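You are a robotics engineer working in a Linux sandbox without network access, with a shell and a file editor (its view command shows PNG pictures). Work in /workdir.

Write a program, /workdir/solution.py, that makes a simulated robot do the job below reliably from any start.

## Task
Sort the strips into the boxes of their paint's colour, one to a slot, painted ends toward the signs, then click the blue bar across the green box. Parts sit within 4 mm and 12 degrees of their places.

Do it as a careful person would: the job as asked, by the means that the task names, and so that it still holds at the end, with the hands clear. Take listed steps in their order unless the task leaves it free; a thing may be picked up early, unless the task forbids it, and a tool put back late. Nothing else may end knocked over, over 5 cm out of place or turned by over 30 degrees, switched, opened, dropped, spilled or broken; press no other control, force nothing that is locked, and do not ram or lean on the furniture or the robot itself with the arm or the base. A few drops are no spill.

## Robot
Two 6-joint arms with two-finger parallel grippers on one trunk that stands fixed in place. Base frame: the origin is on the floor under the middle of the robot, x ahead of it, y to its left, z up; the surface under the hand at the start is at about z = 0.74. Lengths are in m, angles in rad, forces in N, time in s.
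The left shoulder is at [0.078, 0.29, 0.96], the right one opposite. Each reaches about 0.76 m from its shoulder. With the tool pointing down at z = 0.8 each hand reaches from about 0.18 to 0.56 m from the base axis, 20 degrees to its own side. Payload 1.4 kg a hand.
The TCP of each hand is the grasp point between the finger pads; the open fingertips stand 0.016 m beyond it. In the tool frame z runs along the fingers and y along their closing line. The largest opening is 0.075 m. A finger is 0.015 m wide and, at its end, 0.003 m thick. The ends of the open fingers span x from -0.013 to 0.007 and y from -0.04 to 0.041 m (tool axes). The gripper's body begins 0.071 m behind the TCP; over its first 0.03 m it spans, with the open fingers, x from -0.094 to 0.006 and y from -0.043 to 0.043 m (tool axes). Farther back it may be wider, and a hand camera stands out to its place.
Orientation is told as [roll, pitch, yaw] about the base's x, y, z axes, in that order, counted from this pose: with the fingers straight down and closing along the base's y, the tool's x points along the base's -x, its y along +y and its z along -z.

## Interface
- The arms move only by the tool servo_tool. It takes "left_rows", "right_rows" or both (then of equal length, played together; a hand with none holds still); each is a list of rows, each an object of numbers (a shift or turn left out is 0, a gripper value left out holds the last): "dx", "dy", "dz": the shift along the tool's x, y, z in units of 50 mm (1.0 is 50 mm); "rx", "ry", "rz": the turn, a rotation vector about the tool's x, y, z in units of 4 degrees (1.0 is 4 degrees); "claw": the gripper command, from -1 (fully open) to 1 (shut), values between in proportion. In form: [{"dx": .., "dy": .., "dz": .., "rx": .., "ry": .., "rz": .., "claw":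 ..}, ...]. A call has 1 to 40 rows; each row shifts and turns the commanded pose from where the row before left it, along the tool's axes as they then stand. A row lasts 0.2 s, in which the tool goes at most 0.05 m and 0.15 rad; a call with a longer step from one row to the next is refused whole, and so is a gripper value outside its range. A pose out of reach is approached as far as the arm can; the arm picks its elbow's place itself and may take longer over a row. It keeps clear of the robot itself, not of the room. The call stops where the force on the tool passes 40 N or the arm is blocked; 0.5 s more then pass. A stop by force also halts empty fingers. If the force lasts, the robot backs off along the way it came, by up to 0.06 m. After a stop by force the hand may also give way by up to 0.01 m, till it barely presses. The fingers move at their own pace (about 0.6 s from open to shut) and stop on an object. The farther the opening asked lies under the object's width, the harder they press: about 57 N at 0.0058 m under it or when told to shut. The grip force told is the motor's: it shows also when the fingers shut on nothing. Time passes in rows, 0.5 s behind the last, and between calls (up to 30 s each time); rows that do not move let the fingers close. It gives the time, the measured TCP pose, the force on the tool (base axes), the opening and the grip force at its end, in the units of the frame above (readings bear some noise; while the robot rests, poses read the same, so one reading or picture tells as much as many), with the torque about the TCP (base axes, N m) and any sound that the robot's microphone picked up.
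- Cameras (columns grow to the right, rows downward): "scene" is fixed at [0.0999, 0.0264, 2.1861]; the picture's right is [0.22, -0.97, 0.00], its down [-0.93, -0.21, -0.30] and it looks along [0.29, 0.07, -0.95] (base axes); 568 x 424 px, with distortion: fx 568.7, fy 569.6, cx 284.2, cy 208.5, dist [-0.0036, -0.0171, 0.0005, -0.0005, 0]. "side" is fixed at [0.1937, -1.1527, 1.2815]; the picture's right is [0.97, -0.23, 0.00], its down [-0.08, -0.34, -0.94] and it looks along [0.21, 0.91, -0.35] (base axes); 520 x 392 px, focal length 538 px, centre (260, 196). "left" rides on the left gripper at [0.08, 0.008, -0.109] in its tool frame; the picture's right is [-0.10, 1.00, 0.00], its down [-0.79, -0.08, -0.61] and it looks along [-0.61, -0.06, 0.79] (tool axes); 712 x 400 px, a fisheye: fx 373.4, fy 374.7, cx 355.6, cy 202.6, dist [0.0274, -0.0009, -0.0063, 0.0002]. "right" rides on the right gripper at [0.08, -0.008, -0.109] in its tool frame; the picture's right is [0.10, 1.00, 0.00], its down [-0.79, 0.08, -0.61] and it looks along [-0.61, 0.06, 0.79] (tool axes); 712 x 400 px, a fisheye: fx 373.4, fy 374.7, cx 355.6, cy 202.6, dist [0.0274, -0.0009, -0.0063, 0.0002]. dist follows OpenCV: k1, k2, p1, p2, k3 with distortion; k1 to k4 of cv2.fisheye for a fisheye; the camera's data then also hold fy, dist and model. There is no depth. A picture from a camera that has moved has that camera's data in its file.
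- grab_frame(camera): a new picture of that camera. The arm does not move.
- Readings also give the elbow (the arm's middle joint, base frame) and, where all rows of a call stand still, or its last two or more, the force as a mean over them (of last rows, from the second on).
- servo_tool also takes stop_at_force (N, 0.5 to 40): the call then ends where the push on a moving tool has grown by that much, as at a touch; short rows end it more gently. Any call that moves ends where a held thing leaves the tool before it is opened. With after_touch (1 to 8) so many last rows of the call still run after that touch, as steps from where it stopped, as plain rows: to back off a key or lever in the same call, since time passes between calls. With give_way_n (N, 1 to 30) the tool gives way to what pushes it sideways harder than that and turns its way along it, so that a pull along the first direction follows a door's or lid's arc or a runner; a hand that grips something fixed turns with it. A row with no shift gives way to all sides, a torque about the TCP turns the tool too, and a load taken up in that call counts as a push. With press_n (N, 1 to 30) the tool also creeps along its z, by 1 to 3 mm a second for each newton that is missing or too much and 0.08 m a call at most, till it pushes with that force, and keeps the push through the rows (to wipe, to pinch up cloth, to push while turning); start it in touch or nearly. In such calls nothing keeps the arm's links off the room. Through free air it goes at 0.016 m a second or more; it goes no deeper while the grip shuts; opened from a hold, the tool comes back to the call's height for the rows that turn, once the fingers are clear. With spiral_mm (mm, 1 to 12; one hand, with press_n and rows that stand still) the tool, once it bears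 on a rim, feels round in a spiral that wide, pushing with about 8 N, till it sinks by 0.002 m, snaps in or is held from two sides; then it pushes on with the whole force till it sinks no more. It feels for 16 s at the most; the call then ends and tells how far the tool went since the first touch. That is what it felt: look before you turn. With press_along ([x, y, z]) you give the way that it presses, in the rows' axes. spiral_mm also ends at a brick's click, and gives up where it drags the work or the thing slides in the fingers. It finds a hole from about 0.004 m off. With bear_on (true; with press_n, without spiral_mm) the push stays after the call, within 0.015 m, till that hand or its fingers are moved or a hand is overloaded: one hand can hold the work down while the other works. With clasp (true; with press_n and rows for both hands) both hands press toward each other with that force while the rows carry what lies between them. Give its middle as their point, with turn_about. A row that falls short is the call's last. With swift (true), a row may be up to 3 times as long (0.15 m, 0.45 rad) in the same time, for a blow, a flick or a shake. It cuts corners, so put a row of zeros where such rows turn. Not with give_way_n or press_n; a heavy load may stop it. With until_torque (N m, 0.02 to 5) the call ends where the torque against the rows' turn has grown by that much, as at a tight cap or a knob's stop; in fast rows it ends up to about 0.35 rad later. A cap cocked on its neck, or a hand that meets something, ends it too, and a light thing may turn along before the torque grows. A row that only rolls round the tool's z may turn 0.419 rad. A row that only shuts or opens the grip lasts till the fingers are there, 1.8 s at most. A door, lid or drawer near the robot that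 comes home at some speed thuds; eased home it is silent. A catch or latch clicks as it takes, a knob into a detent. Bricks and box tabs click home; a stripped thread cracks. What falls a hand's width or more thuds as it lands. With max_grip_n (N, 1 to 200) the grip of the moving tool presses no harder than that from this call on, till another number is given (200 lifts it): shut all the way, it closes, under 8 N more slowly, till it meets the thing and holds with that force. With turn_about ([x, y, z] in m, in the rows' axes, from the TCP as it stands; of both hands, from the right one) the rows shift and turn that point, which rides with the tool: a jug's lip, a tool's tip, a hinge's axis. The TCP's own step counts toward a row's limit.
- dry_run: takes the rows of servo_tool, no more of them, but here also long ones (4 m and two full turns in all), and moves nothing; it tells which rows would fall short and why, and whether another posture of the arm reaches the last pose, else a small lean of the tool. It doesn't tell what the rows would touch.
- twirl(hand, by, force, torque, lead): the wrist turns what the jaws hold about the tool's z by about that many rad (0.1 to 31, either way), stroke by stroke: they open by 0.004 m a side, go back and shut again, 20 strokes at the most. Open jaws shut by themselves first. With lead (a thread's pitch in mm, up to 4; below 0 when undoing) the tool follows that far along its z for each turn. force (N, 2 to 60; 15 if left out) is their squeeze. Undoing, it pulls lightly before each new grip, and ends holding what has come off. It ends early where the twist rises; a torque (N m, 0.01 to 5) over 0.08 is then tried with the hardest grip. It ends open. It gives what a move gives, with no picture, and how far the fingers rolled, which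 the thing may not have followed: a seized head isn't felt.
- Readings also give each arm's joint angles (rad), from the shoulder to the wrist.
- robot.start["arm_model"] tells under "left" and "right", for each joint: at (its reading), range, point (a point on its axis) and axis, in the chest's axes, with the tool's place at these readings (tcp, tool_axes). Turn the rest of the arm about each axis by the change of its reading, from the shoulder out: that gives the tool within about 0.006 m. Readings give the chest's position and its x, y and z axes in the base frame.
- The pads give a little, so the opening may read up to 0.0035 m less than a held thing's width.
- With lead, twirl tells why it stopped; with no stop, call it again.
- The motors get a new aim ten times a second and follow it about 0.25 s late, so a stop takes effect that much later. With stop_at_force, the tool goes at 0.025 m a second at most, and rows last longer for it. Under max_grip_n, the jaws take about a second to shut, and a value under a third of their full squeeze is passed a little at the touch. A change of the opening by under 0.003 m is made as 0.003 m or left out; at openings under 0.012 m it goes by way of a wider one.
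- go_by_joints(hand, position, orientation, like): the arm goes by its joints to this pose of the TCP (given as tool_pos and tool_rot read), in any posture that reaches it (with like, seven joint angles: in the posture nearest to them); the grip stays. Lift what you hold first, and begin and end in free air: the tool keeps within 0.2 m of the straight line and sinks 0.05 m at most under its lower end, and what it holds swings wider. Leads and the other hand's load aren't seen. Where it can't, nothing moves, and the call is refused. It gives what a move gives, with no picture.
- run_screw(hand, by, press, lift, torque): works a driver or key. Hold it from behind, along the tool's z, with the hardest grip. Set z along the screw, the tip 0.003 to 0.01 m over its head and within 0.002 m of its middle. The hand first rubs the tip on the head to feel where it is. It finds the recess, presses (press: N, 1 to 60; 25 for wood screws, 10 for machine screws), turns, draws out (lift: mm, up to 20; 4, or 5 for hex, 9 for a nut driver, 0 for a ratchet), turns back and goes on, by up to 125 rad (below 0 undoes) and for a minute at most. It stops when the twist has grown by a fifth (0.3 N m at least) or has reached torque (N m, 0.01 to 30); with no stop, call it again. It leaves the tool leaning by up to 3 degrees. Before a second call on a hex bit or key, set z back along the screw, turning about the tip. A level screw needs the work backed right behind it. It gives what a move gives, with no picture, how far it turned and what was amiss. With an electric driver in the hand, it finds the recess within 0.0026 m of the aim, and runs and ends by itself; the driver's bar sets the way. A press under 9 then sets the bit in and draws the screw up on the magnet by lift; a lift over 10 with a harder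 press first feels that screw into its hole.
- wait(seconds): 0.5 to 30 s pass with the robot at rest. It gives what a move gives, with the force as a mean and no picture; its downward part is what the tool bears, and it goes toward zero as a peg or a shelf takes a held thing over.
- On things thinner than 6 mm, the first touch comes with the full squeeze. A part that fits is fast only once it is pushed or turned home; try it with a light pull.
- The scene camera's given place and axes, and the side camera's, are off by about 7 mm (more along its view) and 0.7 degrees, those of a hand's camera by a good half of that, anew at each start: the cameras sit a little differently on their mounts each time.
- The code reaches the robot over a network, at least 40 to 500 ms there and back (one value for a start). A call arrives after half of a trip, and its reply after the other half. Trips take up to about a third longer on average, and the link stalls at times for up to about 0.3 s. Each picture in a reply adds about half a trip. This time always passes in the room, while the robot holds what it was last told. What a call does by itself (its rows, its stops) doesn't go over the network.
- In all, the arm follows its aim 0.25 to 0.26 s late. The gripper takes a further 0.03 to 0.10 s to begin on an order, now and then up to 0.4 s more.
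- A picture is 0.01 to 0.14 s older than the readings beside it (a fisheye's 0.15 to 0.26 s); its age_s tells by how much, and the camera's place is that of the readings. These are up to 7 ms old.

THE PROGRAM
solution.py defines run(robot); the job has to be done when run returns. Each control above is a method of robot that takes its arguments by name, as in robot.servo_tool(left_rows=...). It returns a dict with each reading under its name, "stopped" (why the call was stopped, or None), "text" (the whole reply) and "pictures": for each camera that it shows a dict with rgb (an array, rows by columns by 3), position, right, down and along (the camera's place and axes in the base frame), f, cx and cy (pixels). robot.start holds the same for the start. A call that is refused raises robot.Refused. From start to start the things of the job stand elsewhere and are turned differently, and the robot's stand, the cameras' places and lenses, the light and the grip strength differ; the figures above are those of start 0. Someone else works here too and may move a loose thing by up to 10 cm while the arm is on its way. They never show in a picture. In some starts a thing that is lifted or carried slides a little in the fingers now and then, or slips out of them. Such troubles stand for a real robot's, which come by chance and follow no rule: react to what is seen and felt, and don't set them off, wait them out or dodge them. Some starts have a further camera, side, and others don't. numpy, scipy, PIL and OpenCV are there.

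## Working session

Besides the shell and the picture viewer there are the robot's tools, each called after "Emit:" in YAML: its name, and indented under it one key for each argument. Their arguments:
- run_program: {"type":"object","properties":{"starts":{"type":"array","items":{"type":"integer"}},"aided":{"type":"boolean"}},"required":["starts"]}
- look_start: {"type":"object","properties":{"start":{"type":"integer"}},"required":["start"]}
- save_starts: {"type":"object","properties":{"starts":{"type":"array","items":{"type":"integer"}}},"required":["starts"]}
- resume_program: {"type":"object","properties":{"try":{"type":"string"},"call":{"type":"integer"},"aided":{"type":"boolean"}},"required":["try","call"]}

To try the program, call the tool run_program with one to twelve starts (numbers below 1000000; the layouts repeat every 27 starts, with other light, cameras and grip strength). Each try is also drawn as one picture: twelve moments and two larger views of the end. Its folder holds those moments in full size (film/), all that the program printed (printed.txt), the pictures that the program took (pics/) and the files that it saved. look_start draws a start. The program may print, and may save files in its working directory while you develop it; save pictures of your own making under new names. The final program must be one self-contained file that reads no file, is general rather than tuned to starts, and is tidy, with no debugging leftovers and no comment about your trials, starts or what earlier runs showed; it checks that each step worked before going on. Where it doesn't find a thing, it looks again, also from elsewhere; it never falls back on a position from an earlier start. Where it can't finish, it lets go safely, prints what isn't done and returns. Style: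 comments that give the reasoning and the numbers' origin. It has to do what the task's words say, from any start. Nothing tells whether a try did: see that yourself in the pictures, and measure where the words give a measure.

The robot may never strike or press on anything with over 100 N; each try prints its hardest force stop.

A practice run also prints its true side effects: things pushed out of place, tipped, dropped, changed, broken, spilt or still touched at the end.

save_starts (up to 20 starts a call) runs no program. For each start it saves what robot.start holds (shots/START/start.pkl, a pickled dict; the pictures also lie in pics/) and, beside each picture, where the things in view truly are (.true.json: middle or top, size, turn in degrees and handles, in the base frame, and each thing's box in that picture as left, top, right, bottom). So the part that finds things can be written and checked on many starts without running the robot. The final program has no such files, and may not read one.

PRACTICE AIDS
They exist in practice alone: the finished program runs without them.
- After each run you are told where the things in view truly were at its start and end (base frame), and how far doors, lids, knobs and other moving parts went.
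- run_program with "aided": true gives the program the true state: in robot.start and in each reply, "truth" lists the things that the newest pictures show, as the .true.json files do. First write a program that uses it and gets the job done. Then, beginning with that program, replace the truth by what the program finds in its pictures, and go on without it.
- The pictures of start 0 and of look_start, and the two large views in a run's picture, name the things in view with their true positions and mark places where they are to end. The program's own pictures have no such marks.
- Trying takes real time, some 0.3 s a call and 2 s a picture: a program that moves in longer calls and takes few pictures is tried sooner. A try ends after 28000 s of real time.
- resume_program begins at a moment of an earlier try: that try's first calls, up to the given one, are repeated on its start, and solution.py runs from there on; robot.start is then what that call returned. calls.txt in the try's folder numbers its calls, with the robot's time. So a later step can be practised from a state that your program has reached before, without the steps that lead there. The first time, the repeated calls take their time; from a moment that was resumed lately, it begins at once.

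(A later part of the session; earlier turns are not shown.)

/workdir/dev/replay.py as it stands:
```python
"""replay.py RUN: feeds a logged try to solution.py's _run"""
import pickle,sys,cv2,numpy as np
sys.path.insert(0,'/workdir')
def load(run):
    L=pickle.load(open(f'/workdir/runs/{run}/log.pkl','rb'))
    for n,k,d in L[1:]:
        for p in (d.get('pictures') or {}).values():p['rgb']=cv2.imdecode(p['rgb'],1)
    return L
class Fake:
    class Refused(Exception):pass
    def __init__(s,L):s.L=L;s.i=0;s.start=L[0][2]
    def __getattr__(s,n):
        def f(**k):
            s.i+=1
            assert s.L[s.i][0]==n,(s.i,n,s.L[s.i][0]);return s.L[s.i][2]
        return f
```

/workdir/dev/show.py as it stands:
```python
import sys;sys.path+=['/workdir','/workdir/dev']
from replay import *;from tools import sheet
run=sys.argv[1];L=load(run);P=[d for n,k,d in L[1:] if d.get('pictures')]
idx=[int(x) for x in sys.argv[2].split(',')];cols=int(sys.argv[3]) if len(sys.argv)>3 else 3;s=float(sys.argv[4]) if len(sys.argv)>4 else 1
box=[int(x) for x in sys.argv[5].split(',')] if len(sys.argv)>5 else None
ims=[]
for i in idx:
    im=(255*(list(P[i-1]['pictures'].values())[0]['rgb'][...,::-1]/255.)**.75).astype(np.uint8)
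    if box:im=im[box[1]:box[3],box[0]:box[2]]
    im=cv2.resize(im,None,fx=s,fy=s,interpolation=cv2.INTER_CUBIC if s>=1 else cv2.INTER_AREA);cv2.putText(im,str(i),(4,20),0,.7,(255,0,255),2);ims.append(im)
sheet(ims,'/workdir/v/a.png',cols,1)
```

```bash
cd /workdir; awk '/find_board/{f=1} f' runs/029_start414/notes.txt | grep -v "fit:overviews\|spot blue\|> take left\|> take right" | tr -s ' ' | cut -c1-130 | head -75
```

```text
[19 894] < find_board [array([0., 0., 0.]), array([694.3911, 6.551 , 746.0242])] 688.61
[20 894] bar:find 0.64 [-1.26 0.55 -0.01 -0. 0. 10.35] [737.41 429.76 755.99]
[20 894] > fetch left [737.41 429.76 755.99] [-30.38 9.01 11.12]
[21 910] bar:see_lying 0.95 [ 5.81 0.9 0.29 0.01 -17.43 16.84] [736.66 435.59 756.28]
[21 910] bar:see_lying 0.96 [ 7.95 0.62 0. 0.03 -14.53 13.92] [736.98 437.72 756. ]
[22 915] bar:see_lying 0.96 [ 0.8 -0.84 0.54 0. 2.4 -2.83] [737.83 438.5 756.55]
[22 915] bar:see_lying 0.96 [ 8.31 -0.11 0.65 0.02 -12.29 11.21] [737.72 438.07 756.64]
[23 922] bar:see_lying 0.97 [-0.03 -0.43 1.05 0. 0.54 -1.59] [738.15 438.02 757.69]
[23 922] bar:see_lying 0.98 [ 7.02 -0.36 1.85 0.01 -13.34 11.23] [737.94 436.76 757.84]
[24 928] bar:see_lying 0.96 [ 1.13 0.08 -0.79 0.01 -0.36 0.61] [737.87 437.9 757.07]
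[24 928] bar:see_lying 0.96 [ 7.98 -0.26 1.09 0.02 -14.07 12.1 ] [737.87 437.73 757.08]
[24 928] TROUBLE reach_for the fingers do not line up
[25 936] bar:find 0.68 [-1.18 0.7 -0.01 -0. 0. 9.74] [737.26 429.84 755.99]
[25 936] > fetch left [737.26 429.84 755.99] [-33.4 8.8 10.87]
[26 950] bar:see_lying 0.95 [ 5.17 -0.14 2.09 0.01 -16.15 15.98] [737.53 435.01 758.08]
[26 950] bar:see_lying 0.94 [ 7.73 -0.33 1.91 0.02 -13.02 12.87] [737.78 437.57 757.9 ]
[27 958] bar:see_lying 0.88 [ 0.34 0.61 -2.91 0. 5.64 -3.75] [736.92 435.41 755.18]
[27 958] bar:see_lying 0.88 [ 5.54 0.48 -0.81 0.01 -10.46 12.19] [736.91 435.39 755.18]
[28 964] bar:see_lying 0.88 [ 0.04 0.01 -1.6 0.01 1.51 -1.84] [736.91 435.46 753.58]
[28 964] bar:see_lying 0.88 [ 5.58 0.5 -2.4 0.04 -8.89 10.25] [736.89 435.44 753.59]
[29 970] bar:see_lying 0.86 [ 0.57 -0.16 0.8 0.01 -0.54 -0.26] [737.06 436. 754.39]
[29 970] bar:see_lying 0.86 [ 6.12 0.36 -1.58 0.02 -9.32 9.9 ] [737.04 435.97 754.41]
[30 975] bar:see_lying 0.85 [ 1.22 0.29 0.15 0.01 -2.09 4.5 ] [736.79 437.22 754.55]
[30 975] bar:see_lying 0.85 [ 7.35 0.66 -1.43 0.03 -11.46 14.43] [736.78 437.2 754.56]
[30 975] TROUBLE reach_for the fingers do not line up
[31 984] bar:find 0.69 [ -1.19 0.36 -0.01 -0. 0. -13.41] [734.59 429.82 755.99]
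[31 984] > fetch left [734.59 429.82 755.99] [-27.95 10.12 11.24]
[32 995] bar:see_lying 0.98 [ 5.33 0.72 1.46 0. -14.56 12.65] [734.13 435.18 757.45]
[32 995] bar:see_lying 0.98 [ 6.73 0.48 1.25 0.01 -12.39 10.27] [734.44 436.57 757.24]
[33 1000] bar:see_lying 0.98 [ 1.02 0.32 -2.41 0. 1.24 0.19] [733.85 436.25 755.06]
[33 1000] bar:see_lying 0.98 [ 7.01 1.01 -0.98 0.02 -11.72 11.04] [733.93 436.88 755.01]
[34 1004] bar:see_lying 0.97 [ 1.06 -0.44 1.09 0. -0.15 -1.83] [734.33 437.27 756.16]
[34 1004] bar:see_lying 0.97 [ 7.17 0.74 0.26 0.01 -13.3 10.83] [734.2 437.02 756.26]
[35 1008] bar:see_lying 0.98 [-0.26 -0.68 0.27 0. 2.37 -5.93] [734.99 436.98 756.42]
[35 1008] bar:see_lying 0.99 [ 6.32 0.1 0.55 0.01 -12.53 6.63] [734.8 436.14 756.54]
[35 1008] TROUBLE reach_for the fingers do not line up
[36 1017] bar:find 0.65 [ -1.16 0.38 -0.01 -0. 0. -13.15] [734.58 429.85 755.99]
[36 1017] > fetch left [734.58 429.85 755.99] [-25.56 -9.82 10.9 ]
[37 1030] bar:see_lying 0.97 [-4.25 1.04 0.56 0. 9.9 5.75] [735.83 434.05 756.56]
[37 1030] bar:see_lying 0.97 [-4.99 0.86 0.78 0.01 8.55 4.52] [735.68 434.79 756.78]
[38 1037] bar:see_lying 0.96 [-0.55 -0.04 0.65 0. -0.53 1.73] [735.66 435.34 757.43]
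[38 1037] bar:see_lying 0.96 [-5.34 0.86 1.38 0.01 8.27 6.41] [735.7 435.15 757.38]
[39 1045] bar:see_lying 0.98 [ 0.13 -0.76 -1.13 -0. 1.28 0.36] [734.9 435.25 756.3 ]
[39 1045] bar:see_lying 0.98 [-4.58 0.24 0.09 -0. 11.12 8.11] [735.04 434.41 756.08]
[40 1048] bar:see_lying 0.98 [ 0.12 0.05 -0.17 -0. -2.15 -2.01] [735.08 434.29 755.91]
[40 1048] bar:see_lying 0.98 [-4.53 0.33 -0.15 -0. 8. 5.41] [735.13 434.36 755.84]
[41 1057] bar:see_lying 0.98 [-0. -0.24 -3.12 -0.01 -4.15 -2.41] [734.84 434.33 752.79]
[41 1057] bar:see_lying 0.98 [-0. 0.11 -3.29 -0.02 1.93 1.37] [734.69 429.85 752.7 ]
[42 1063] bar:see_lying 0.99 [-0. -0.05 -0.72 -0.01 -1.65 -0.55] [734.78 434.34 752.07]
[42 1063] bar:see_lying 0.97 [-0. -0.01 -3.93 -0.02 1.87 2.26] [734.58 429.86 752.07]
[43 1068] bar:see_lying 0.95 [ 0. 0.27 1.23 -0.01 0.27 -0.77] [735.05 434.32 753.31]
[43 1068] bar:see_lying 0.95 [ 0. 0.18 -2.6 -0.02 2.56 1.75] [734.76 429.84 753.4 ]
[44 1073] bar:see_lying 0.96 [-0. -0.01 -0.28 -0.01 0.33 -0.67] [735.04 434.32 753.03]
[44 1073] bar:see_lying 0.96 [-0. 0.21 -2.93 -0.03 3.28 1.44] [734.79 429.84 753.06]
[44 1073] TROUBLE reach_for the fingers do not line up
[45 1081] bar:find 0.64 [ -1.16 0.43 -0.01 -0. 0. -13.37] [734.53 429.86 755.99]
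[45 1081] > drag [734.53 429.86 755.99] left [723.48 365.1 778.61] [-0.01 -0.02 0. ] 4
[46 1089] bar:see_lying 0.94 [ 9.95 -0.24 0.92 -0.01 -1.75 8.59] [735.25 439.79 756.91]
[46 1089] bar:see_lying 0.95 [10.3 0.18 1.15 -0.03 -0.6 7.5 ] [734.85 440.15 757.14]
[47 1090] bar:see_lying 0.95 [-3.04 0.36 -0.17 -0.01 -2.35 0.22] [734.36 437.12 756.97]
[47 1090] bar:see_lying 0.95 [ 6.74 0.22 0.83 -0.03 -5.54 11.34] [734.63 436.6 756.82]
[48 1110] bar:find 0.64 [-0.07 -0.12 -0.01 -0. 0. -9.37] [744.12 430.93 755.99]
[48 1110] > drag [744.12 430.93 755.99] left [732.25 350.28 777.4 ] [-0.01 -0.02 0. ] 4
[49 1118] bar:see_lying 0.96 [ 5.09 -2.09 -1.4 0. -5.83 11.04] [746.25 436. 754.59]
[49 1118] bar:see_lying 0.97 [ 5.16 -1.97 -1.11 0. -8.2 11.91] [746.13 436.06 754.88]
[50 1120] bar:see_lying 0.99 [-0.94 -0.04 0.53 0. 0.22 -1.69] [746.17 435.12 755.4 ]
[50 1120] bar:see_lying 0.99 [ 4.13 -2.03 -0.62 0. -8.23 10.39] [746.19 435.04 755.37]
[51 1139] bar:find 0.78 [ -0.48 -3.1 -0. -0. 0. -12.91] [735.13 424.74 756. ]
[51 1139] > drag [735.13 424.74 756. ] left [729.06 344.69 777.81] [-0.01 -0.02 0. ] 4
[52 1147] bar:see_lying 0.71 [ 5.89 -2.77 -3.52 -0. -6.82 31.19] [737.56 430.77 752.48]
[52 1147] bar:see_lying 0.71 [ 6.79 -2.57 -3.3 -0.02 -2.76 29.13] [737.31 431.66 752.7 ]
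[53 1149] bar:see_lying 0.56 [-2.6 -0.1 -4.73 0. -7.68 -9.1 ] [737.63 429.1 747.97]
[53 1149] bar:see_lying 0.56 [ 2.68 -2.88 -8.12 0. -17.71 24.35] [737.86 427.57 747.87]
[54 1168] bar:find 0.75 [ 1.43 -1.33 -0. -0. 0. -40.14] [742.12 423.6 756. ]
[54 1168] > drag [742.12 423.6 756. ] left [739.26 344.93 777.64] [-0.01 0.02 -0. ] 6
```

View /workdir/runs/029_start414/film.png

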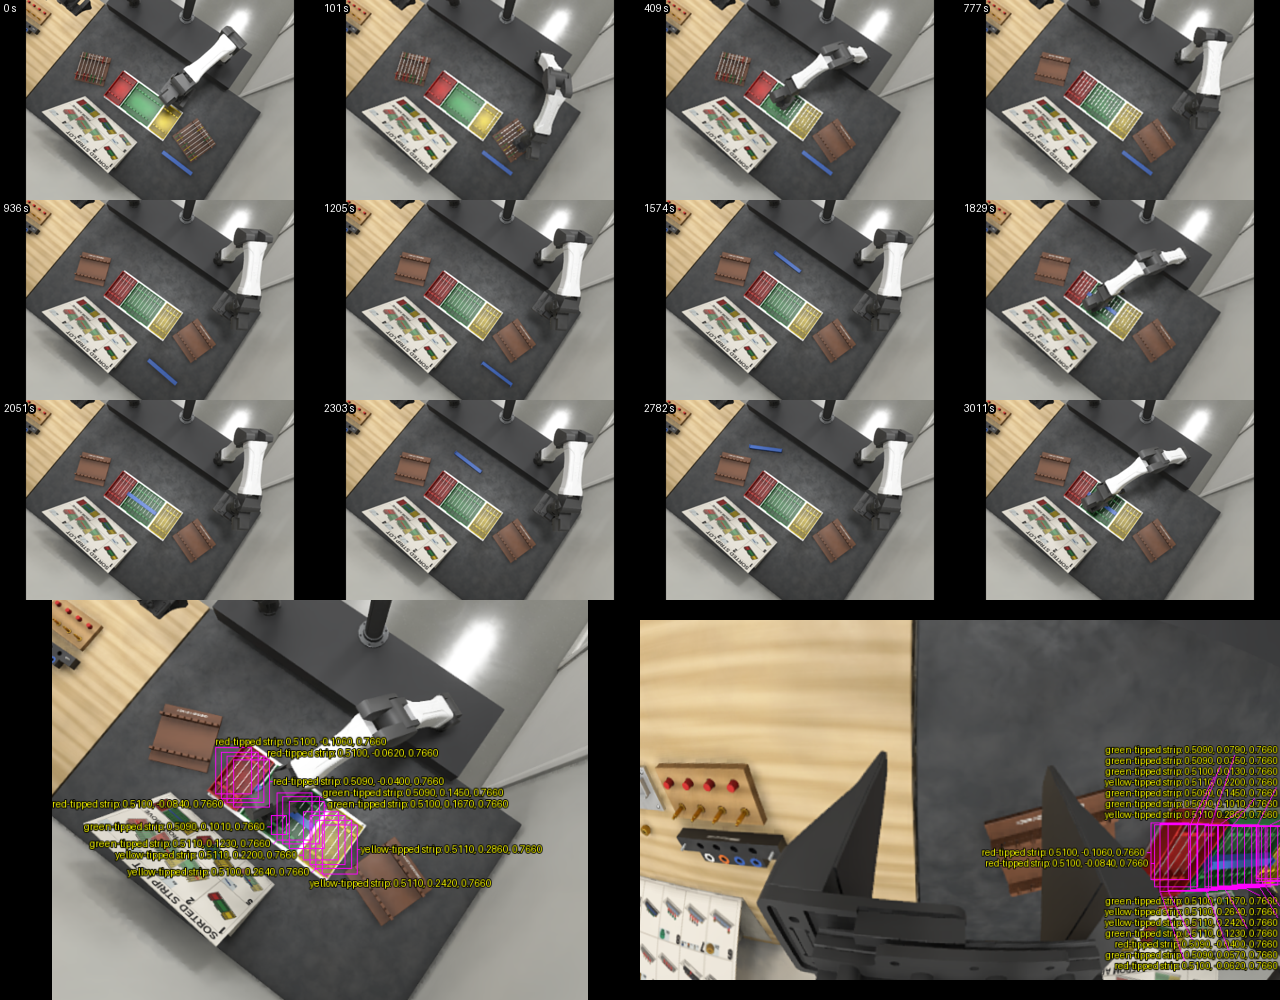

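```bash
cd /workdir; grep calibrate runs/029_start414/notes.txt | tail -1; python dev/t36.py 029_start414 21 23 | cut -c1-170; awk '/> lay/{f=1} f' runs/029_start414/notes.txt | grep -E "click|press|TROUBLE|SOUND|lay" | tr -s ' ' | cut -c1-130 | head -24
```

```text
[18 887] < calibrate [ 59.5    9.81 -11.98  52.19 -43.14   4.72] [ 12.15  38.74 -67.13  15.8   17.15 -17.62]
pic 21 0.96 bar [737.  437.7 756. ] tips [-37.1  24.7   3.7 -37.   -2.6  25.8]
   2 tips [-34.2  27.4   0.4 -34.1  -0.1  22.2] F [-5.  -1.3  1.8] q [0.1  1.19 0.72 0.46 0.28 1.42] aim-q [ 14.  26. -47.  20.  10. -13.]
   3 tips [-29.7  26.7   1.2 -29.4  -0.8  23. ] F [-4.2 -0.6  1.5] q [0.11 1.2  0.71 0.47 0.29 1.42] aim-q [ 14.  24. -40.  18.  11. -16.]
   2 tips [-29.1  28.6  -1.1 -28.9   1.   20.6] F [ 4.2  1.2 -0.4] q [0.11 1.2  0.72 0.47 0.29 1.42] aim-q [ 14.  19. -48.  15.   9. -16.]
   2 tips [-29.7  29.6  -0.2 -29.8   2.   21.5] F [ 5.7  1.2 -1.1] q [0.1  1.19 0.73 0.46 0.29 1.41] aim-q [ 15.  20. -57.  15.   1. -11.]
   2 tips [-29.8  29.3  -1.4 -29.7   1.6  20.2] F [-3.2 -0.4  0.8] q [0.11 1.2  0.72 0.47 0.29 1.42] aim-q [ 15.  25. -49.  15.  -6.  -0.]
pic 22 0.96 bar [737.7 438.1 756.6] tips [-30.2  29.9  -2.1 -30.1   2.3  19.5]
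   2 tips [-31.1  30.4  -3.6 -31.    2.8  18. ] F [-5.7 -1.1  0.3] q [0.11 1.2  0.72 0.47 0.28 1.41] aim-q [ 13.  25. -45.  22.   2.  -0.]
   2 tips [-29.4  27.8  -0.7 -29.3   0.3  21.2] F [-5.4 -0.6  1.4] q [0.11 1.2  0.71 0.46 0.28 1.42] aim-q [ 10.  25. -45.  28.  19.  -1.]
   3 tips [-29.3  27.6   0.1 -29.2   0.1  21.9] F [ 0.7 -0.5  0.7] q [0.11 1.2  0.71 0.46 0.29 1.42] aim-q [ 10.  27. -52.  30.  14.  -1.]
   2 tips [-30.7  27.    0.7 -30.7  -0.5  22.5] F [-6.5 -0.5  1.6] q [0.11 1.2  0.71 0.47 0.29 1.42] aim-q [ 10.  27. -48.  30.  13.  -1.]
   2 tips [-31.8  27.   -0.3 -31.9  -0.5  21.5] F [-6.1  0.1  1.2] q [0.1  1.2  0.71 0.47 0.29 1.42] aim-q [ 10.  26. -48.  33.  11.  -1.]
   2 tips [-33.3  28.4  -2.  -33.3   0.8  19.7] F [2.7 1.  0.1] q [0.1  1.2  0.71 0.47 0.29 1.42] aim-q [ 12.  24. -52.  34.  10.  -1.]
pic 23 0.98 bar [737.9 436.8 757.8] tips [-32.   28.6  -3.2 -32.    1.   18.5]
[87 1410] > lay left 0.0
[94 1448] > click left 0
[95 1453] bar:click 0.92 [ 1.02 -0.11 -0.67 4.99 -5.59 -3.03] [510.33 105.04 783.07]
[95 1472] < press True [508.92 106.55 803.93] [-6.8 2.6 28.4]
[96 1476] bar:click 0.91 [ 1.13 0.04 -0.7 6.85 -5.05 -2.83] [510.75 103.95 783.13]
[96 1492] < press True [509.06 105.26 803.87] [-5. 3.7 28.1]
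[97 1497] bar:click 0.93 [ 1.1 0.18 -0.63 4.94 -5.16 -3.12] [511.26 104.95 783.17]
[97 1515] < press True [508.9 106.43 799.97] [-7.6 3.2 28.6]
[97 1518] TROUBLE click it does not snap in
[104 1564] < press True [289.01 -18.48 766.18] [-0.1 0.1 15.9]
[108 1596] > lay left 0.0
[113 1622] > click left 0
[114 1627] bar:click 0.93 [ 1.21 0.08 -0.59 7.52 -6.63 -5.43] [511.06 105.12 783.65]
[114 1644] < press True [509.72 105.65 803.87] [-6.4 4.3 28.9]
[115 1649] bar:click 0.91 [ 1.29 0.77 -0.43 3.36 -6.8 -3.63] [511.27 104.22 783.58]
[115 1666] < press True [507.47 105.39 803.06] [-6.2 1.6 29.7]
[116 1671] bar:click 0.92 [ 1.09 0.47 -0.07 -0.97 -5.81 -3.29] [510.54 103.7 783.26]
[116 1686] < press True [506.92 107.07 803.47] [-5.2 2.5 29. ]
[116 1688] TROUBLE click it does not snap in
[120 1727] < press True [289.12 -54.12 766.96] [-0.8 1.9 12.3]
[126 1763] > lay left 0.0
[131 1793] > click left 0
[132 1798] bar:click 0.92 [ 1.43 -0.23 -0.35 2.21 -6.74 -4.03] [510.15 104.58 783.26]
[132 1814] < press True [508.12 105.77 804.2 ] [-5.5 1.5 28.8]
```

```bash
cd /workdir; grep -c SOUND runs/029_start414/notes.txt; grep -E "TROUBLE" runs/029_start414/notes.txt | cut -d']' -f2 | sort | uniq -c;  python dev/t35.py 028_start414 223 224 | cut -c1-100; python dev/t35.py 029_start414 95 96 | cut -c1-100
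```

```text
0
      2  TROUBLE click it does not lie in its notches
      8  TROUBLE click it does not snap in
      1  TROUBLE install the bar does not get into its place (it does not snap in)
      1  TROUBLE play the left arm was stopped
      1  TROUBLE reach_for a thing lies out of reach
      4  TROUBLE reach_for the fingers do not line up
pic 223
7 tip [513.4 103.4 795.9] aim [507.7 103.3 794.1] F [1.1 0.5 1. ] q [-0.47  0.82  1.1   0.83  0.05 -
2 tip [513.6 104.2 796.5] aim [508.9 102.8 798.6] F [ 2.7 -2.1 -1. ] q [-0.46  0.81  1.1   0.83  0.0
2 tip [512.2 102.6 796.8] aim [506.9 100.5 799. ] F [ 3.7 -1.2 -1. ] q [-0.47  0.81  1.11  0.82  0.0
2 tip [513.6 101.8 793.5] aim [506.3 101.1 790.8] F [-0.8  0.9  1.5] q [-0.47  0.82  1.11  0.81  0.0
2 tip [514.8 102.2 792.3] aim [505.7 101.4 788.7] F [-0.3  0.1  1.5] q [-0.46  0.82  1.11  0.81  0.0
2 tip [514.9 102.2 792.2] aim [507.8 102.6 789. ] F [ 3.  -1.   4.7] q [-0.47  0.82  1.11  0.81  0.0
2 tip [515.3 103.2 791.3] aim [507.5 103.9 784.7] F [ 0.5 -1.5  9.3] q [-0.46  0.82  1.11  0.8   0.0
2 tip [515.1 103.2 790.8] aim [507.5 104.  782.7] F [-1.2 -0.2 11.2] q [-0.46  0.82  1.12  0.79  0.0
2 tip [514.9 102.5 789.9] aim [507.6 104.2 780.7] F [-5.7  1.6 11.5] q [-0.47  0.82  1.12  0.79  0.0
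2 tip [515.  103.  789.4] aim [507.6 104.2 778.7] F [-5.2  2.2 14. ] q [-0.46  0.82  1.11  0.79  0.0
2 tip [514.9 103.1 789. ] aim [507.5 104.1 776.7] F [-2.4  1.3 18.5] q [-0.46  0.82  1.12  0.79  0.0
2 tip [514.8 103.  788.6] aim [507.4 103.9 774.7] F [-3.5  1.2 19.8] q [-0.46  0.82  1.12  0.79  0.0
2 tip [514.4 103.1 787. ] aim [507.4 103.9 772.7] F [-4.6  2.  21.7] q [-0.46  0.83  1.12  0.79  0.0
2 tip [516.7 101.8 791.7] aim [509.3 101.6 788. ] F [-4.3  1.5  1.4] q [-0.46  0.82  1.11  0.8   0.0
4 tip [515.  100.2 823.7] aim [505.6 102.9 825.5] F [ 1.   0.  -2.2] q [-0.47  0.78  1.05  0.9   0.0
19 tip [240.4 456.  964. ] aim [237.9 455.2 966.7] F [ 0.9 -0.6  0.7] q [ 0.56 -0.    1.58  1.5   0.
pic 224
pic 95
8 tip [507.8 104.1 799.4] aim [513.5 104.9 798. ] F [0.4 0.2 2.3] q [-0.47  0.79  1.13  0.82  0.04  
2 tip [513.7 105.  798.3] aim [516.6 108.9 798.2] F [-3.9  1.5  0. ] q [-0.47  0.81  1.11  0.81  0.0
2 tip [509.5 108.6 795.5] aim [511.4 110.  798.9] F [ 3.6 -1.6 -0.4] q [-0.46  0.8   1.12  0.82  0.0
2 tip [510.9 104.1 800. ] aim [513.6 104.2 803.8] F [ 2.6 -1.4 -1.6] q [-0.47  0.8   1.11  0.83  0.0
2 tip [509.8 103.6 796.2] aim [513.7 104.  795.3] F [-0.3  2.1  1.4] q [-0.47  0.81  1.11  0.82  0.0
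2 tip [509.5 106.9 793.6] aim [515.  107.3 793.2] F [0.2 0.9 1.9] q [-0.47  0.81  1.12  0.82  0.04 -
2 tip [509.8 106.9 792.8] aim [515.  107.3 791.2] F [ 0.6 -0.7  1. ] q [-0.47  0.81  1.12  0.82  0.0
2 tip [510.  107.1 790.7] aim [515.1 107.4 789.1] F [-0.2  0.   4.4] q [-0.46  0.82  1.12  0.81  0.0
2 tip [510.  107.2 790.4] aim [514.9 107.1 787.1] F [-0.2  0.3  7.1] q [-0.46  0.82  1.12  0.81  0.0
2 tip [509.7 107.  790. ] aim [514.7 106.5 785.1] F [-5.3  2.6  8.6] q [-0.46  0.82  1.12  0.81  0.0
2 tip [509.3 106.5 789.4] aim [514.4 105.9 783.1] F [-0.9  1.2 11.7] q [-0.47  0.82  1.13  0.81  0.0
2 tip [509.3 106.8 788.8] aim [514.2 105.3 781.1] F [-1.5  0.2 17. ] q [-0.46  0.82  1.13  0.81  0.0
2 tip [508.8 105.2 788.4] aim [514.4 105.9 779.1] F [-5.4  3.5 16.5] q [-0.47  0.82  1.13  0.81  0.0
2 tip [509.2 106.7 787.9] aim [514.6 106.4 777.1] F [-4.4  2.  18.9] q [-0.47  0.82  1.13  0.8   0.0
2 tip [509.6 107.4 787.4] aim [514.9 107.2 775.1] F [-6.9  2.2 20.8] q [-0.46  0.82  1.13  0.8   0.0
2 tip [509.1 106.9 787. ] aim [514.6 106.4 773.1] F [-4.5  2.8 26. ] q [-0.47  0.82  1.14  0.79  0.0
2 tip [508.7 105.9 786.1] aim [514.3 105.8 771.1] F [-6.8  2.6 28.4] q [-0.47  0.82  1.13  0.8   0.0
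2 tip [508.9 105.  790.5] aim [512.5 106.2 788.3] F [ 2.  -0.9  8.2] q [-0.47  0.81  1.14  0.8   0.0
4 tip [512.8 106.2 821.7] aim [514.1 107.3 827.5] F [ 0.3  0.2 -1.7] q [-0.46  0.78  1.07  0.9   0.0
10 tip [512.3 106.2 854.8] aim [513.4 107.2 857.6] F [-0.6  0.1 -1.8] q [-0.46  0.74  0.99  1.01  0.
pic 96
```

```bash
cd /workdir; awk '/1518\]/{f=1} f' runs/029_start414/notes.txt | grep -v "fit:overviews\|spot blue\|see_lying" | tr -s ' ' | cut -c1-130 | head -8; grep STOP runs/029_start414/notes.txt | cut -c1-200; python dev/t35.py 029_start414 103 104 | cut -c1-90; grep -h "bar:click" runs/02[5-8]*/notes.txt | tr -s ' ' | cut -c1-70 | head -30;  python dev/show.py 029_start414 95,96 2 1.3
```

```text
[97 1518] TROUBLE click it does not snap in
[98 1522] bar:find 0.95 [ 1.29 -0.6 0.01 0. 0. 9.56] [510.56 102.31 785.81]
[98 1522] > fetch left [510.56 102.31 785.81] [-30.38 0. 11.42]
[98 1522] > take left [510.56 102.31 785.81] [-30.38 0. 11.42]
[104 1549] bar:see_held 0.97 [ 0.74 -0. -0.08 1.78 -1.79 -0.03] [390.86 143.24 835.11]
[104 1549] > put_down left [-40.99 0. 11.4 ]
[104 1549] < free_place [291.21 -44.22 756. ] -90.0
[104 1564] < press True [289.01 -18.48 766.18] [-0.1 0.1 15.9]
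[67 1273] STOP stopped in row 2 (left hand): the held thing left the tool; the commanded pose is now the measured one []
pic 103
4 tip [510.1 127.7 779.8] aim [512.6 127.8 779.5] F [-5.2  1.8  0.2] q [-0.39  0.89  1.01 
4 tip [509.9 127.3 779.9] aim [512.6 127.8 779.5] F [3.4 0.1 4.5] q [-0.39  0.89  1.01  1.
2 tip [511.1 126.4 795.3] aim [513.5 127.2 800. ] F [ 0.7  0.8 -2.7] q [-0.4   0.87  0.99 
1 tip [512.6 123.9 833.8] aim [513.8 126.6 836.6] F [ 4.  -1.4 -1.8] q [-0.4   0.84  0.89 
14 tip [390.2 172.9 833.2] aim [398.1 172.1 835.5] F [ 2.2 -1.4 -0.7] q [-0.39  0.34  1.7 
pic 104
[172 808] bar:click 0.95 [ 1.11 0.73 0.49 6.14 -0.34 1.3 ] [514.09 48.
[223 1274] bar:click 0.96 [ 0.84 0.9 0.49 7.83 -3.77 -3.11] [511.69 10
[167 905] bar:click 0.91 [ 1.15 0.67 1.94 -7.91 4.17 -2.32] [619.26 -4
```

View /workdir/v/a.png

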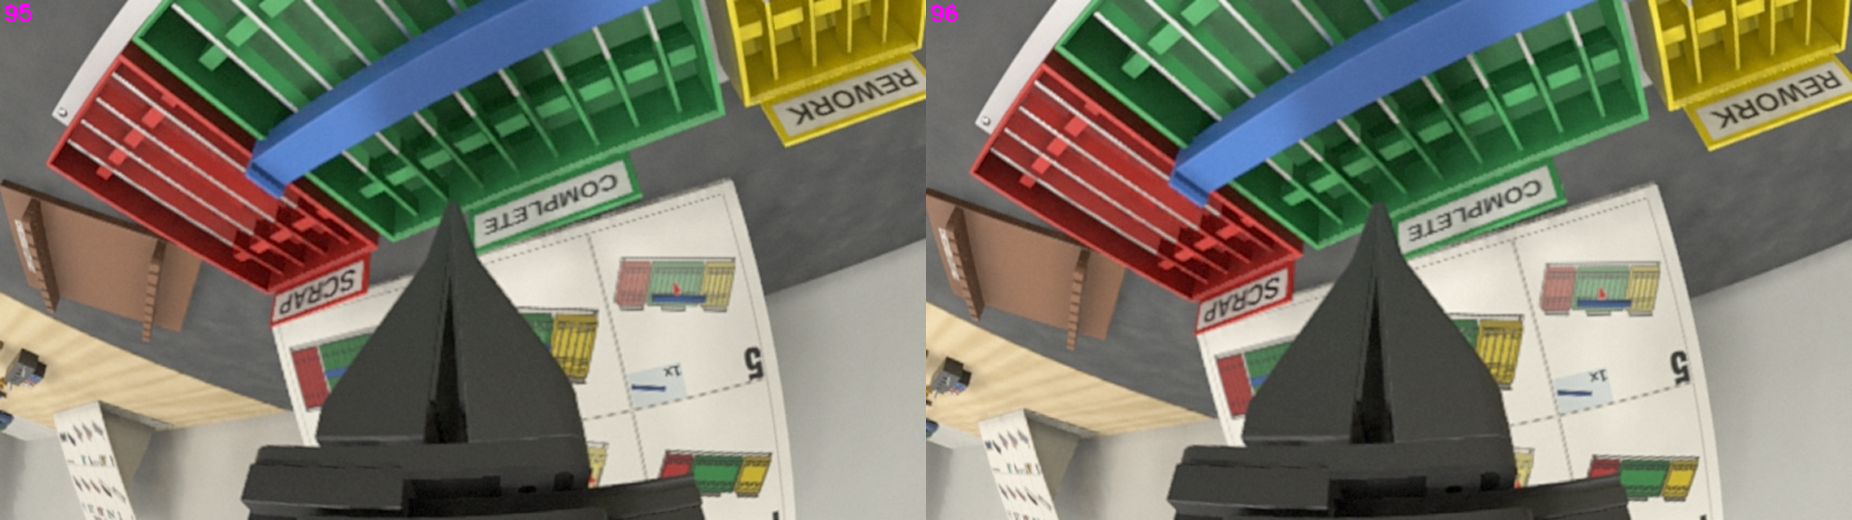

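```bash
cd /workdir; ls; ls src dev runs | head -120; wc -l src/*.py
```

```text
build.sh
dev
old
pics
runs
shots
solution.py
src
start0
tools.py
v
dev:
ba.py
bar_views.pkl
base0.py
boxviews.pkl
cap.py
ends.py
ev.pkl
fin.py
fing.pkl
fing.py
fing0.py
fing2.py
geo.py
har.py
kin.py
lay.pkl
lay.py
lay2.py
lay3.py
lay4.pkl
lay4.py
lying.pkl
lying_res.pkl
n.sh
obs.pkl
obs.py
obs2.py
obs3.py
ov.py
p_fric.py
p_ik.py
rack.py
rackviews.pkl
replay.py
rp.py
s.sh
scenes.pkl
se.py
show.py
stand2.py
stand3.py
stand4.py
stand5.py
stand6.py
t1.py
t10.py
t11.py
t12.py
t13.py
t14.py
t14b.py
t15.py
t16.py
t17.py
t18.py
t19.py
t2.py
t20.py
t21.py
t22.py
t23.py
t24.py
t24s.py
t25.py
t26.py
t27.py
t28.py
t29.py
t3.py
t30.py
t31.py
t32.py
t33.py
t34.py
t35.py
t36.py
t37.py
t38.py
t39.py
t4.py
t40.py
t41.py
t42.py
t43.py
t44.py
t45.py
t46.py
t47.py
t48.py
t5.py
t6.py
t7.py
t8.py
t9.py
t_bar.py
t_drag.py
t_flat.py
t_res.py
t_run.py
track.pkl
track2.pkl
trk.py
wrap.py

runs:
003_start0
004_start0
005_start1
005_start11
005_start17
005_start2
005_start6
006_start0
006_start1
007_start0
007_start2
007_start5
008_start0
008_start1
  141 src/a_geo.py
  328 src/b_vision.py
  263 src/c_shapes.py
  226 src/d_arm.py
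  282 src/e_job.py
  226 src/f_strips.py
  327 src/g_bar.py
   24 src/h_run.py
 1817 total
```

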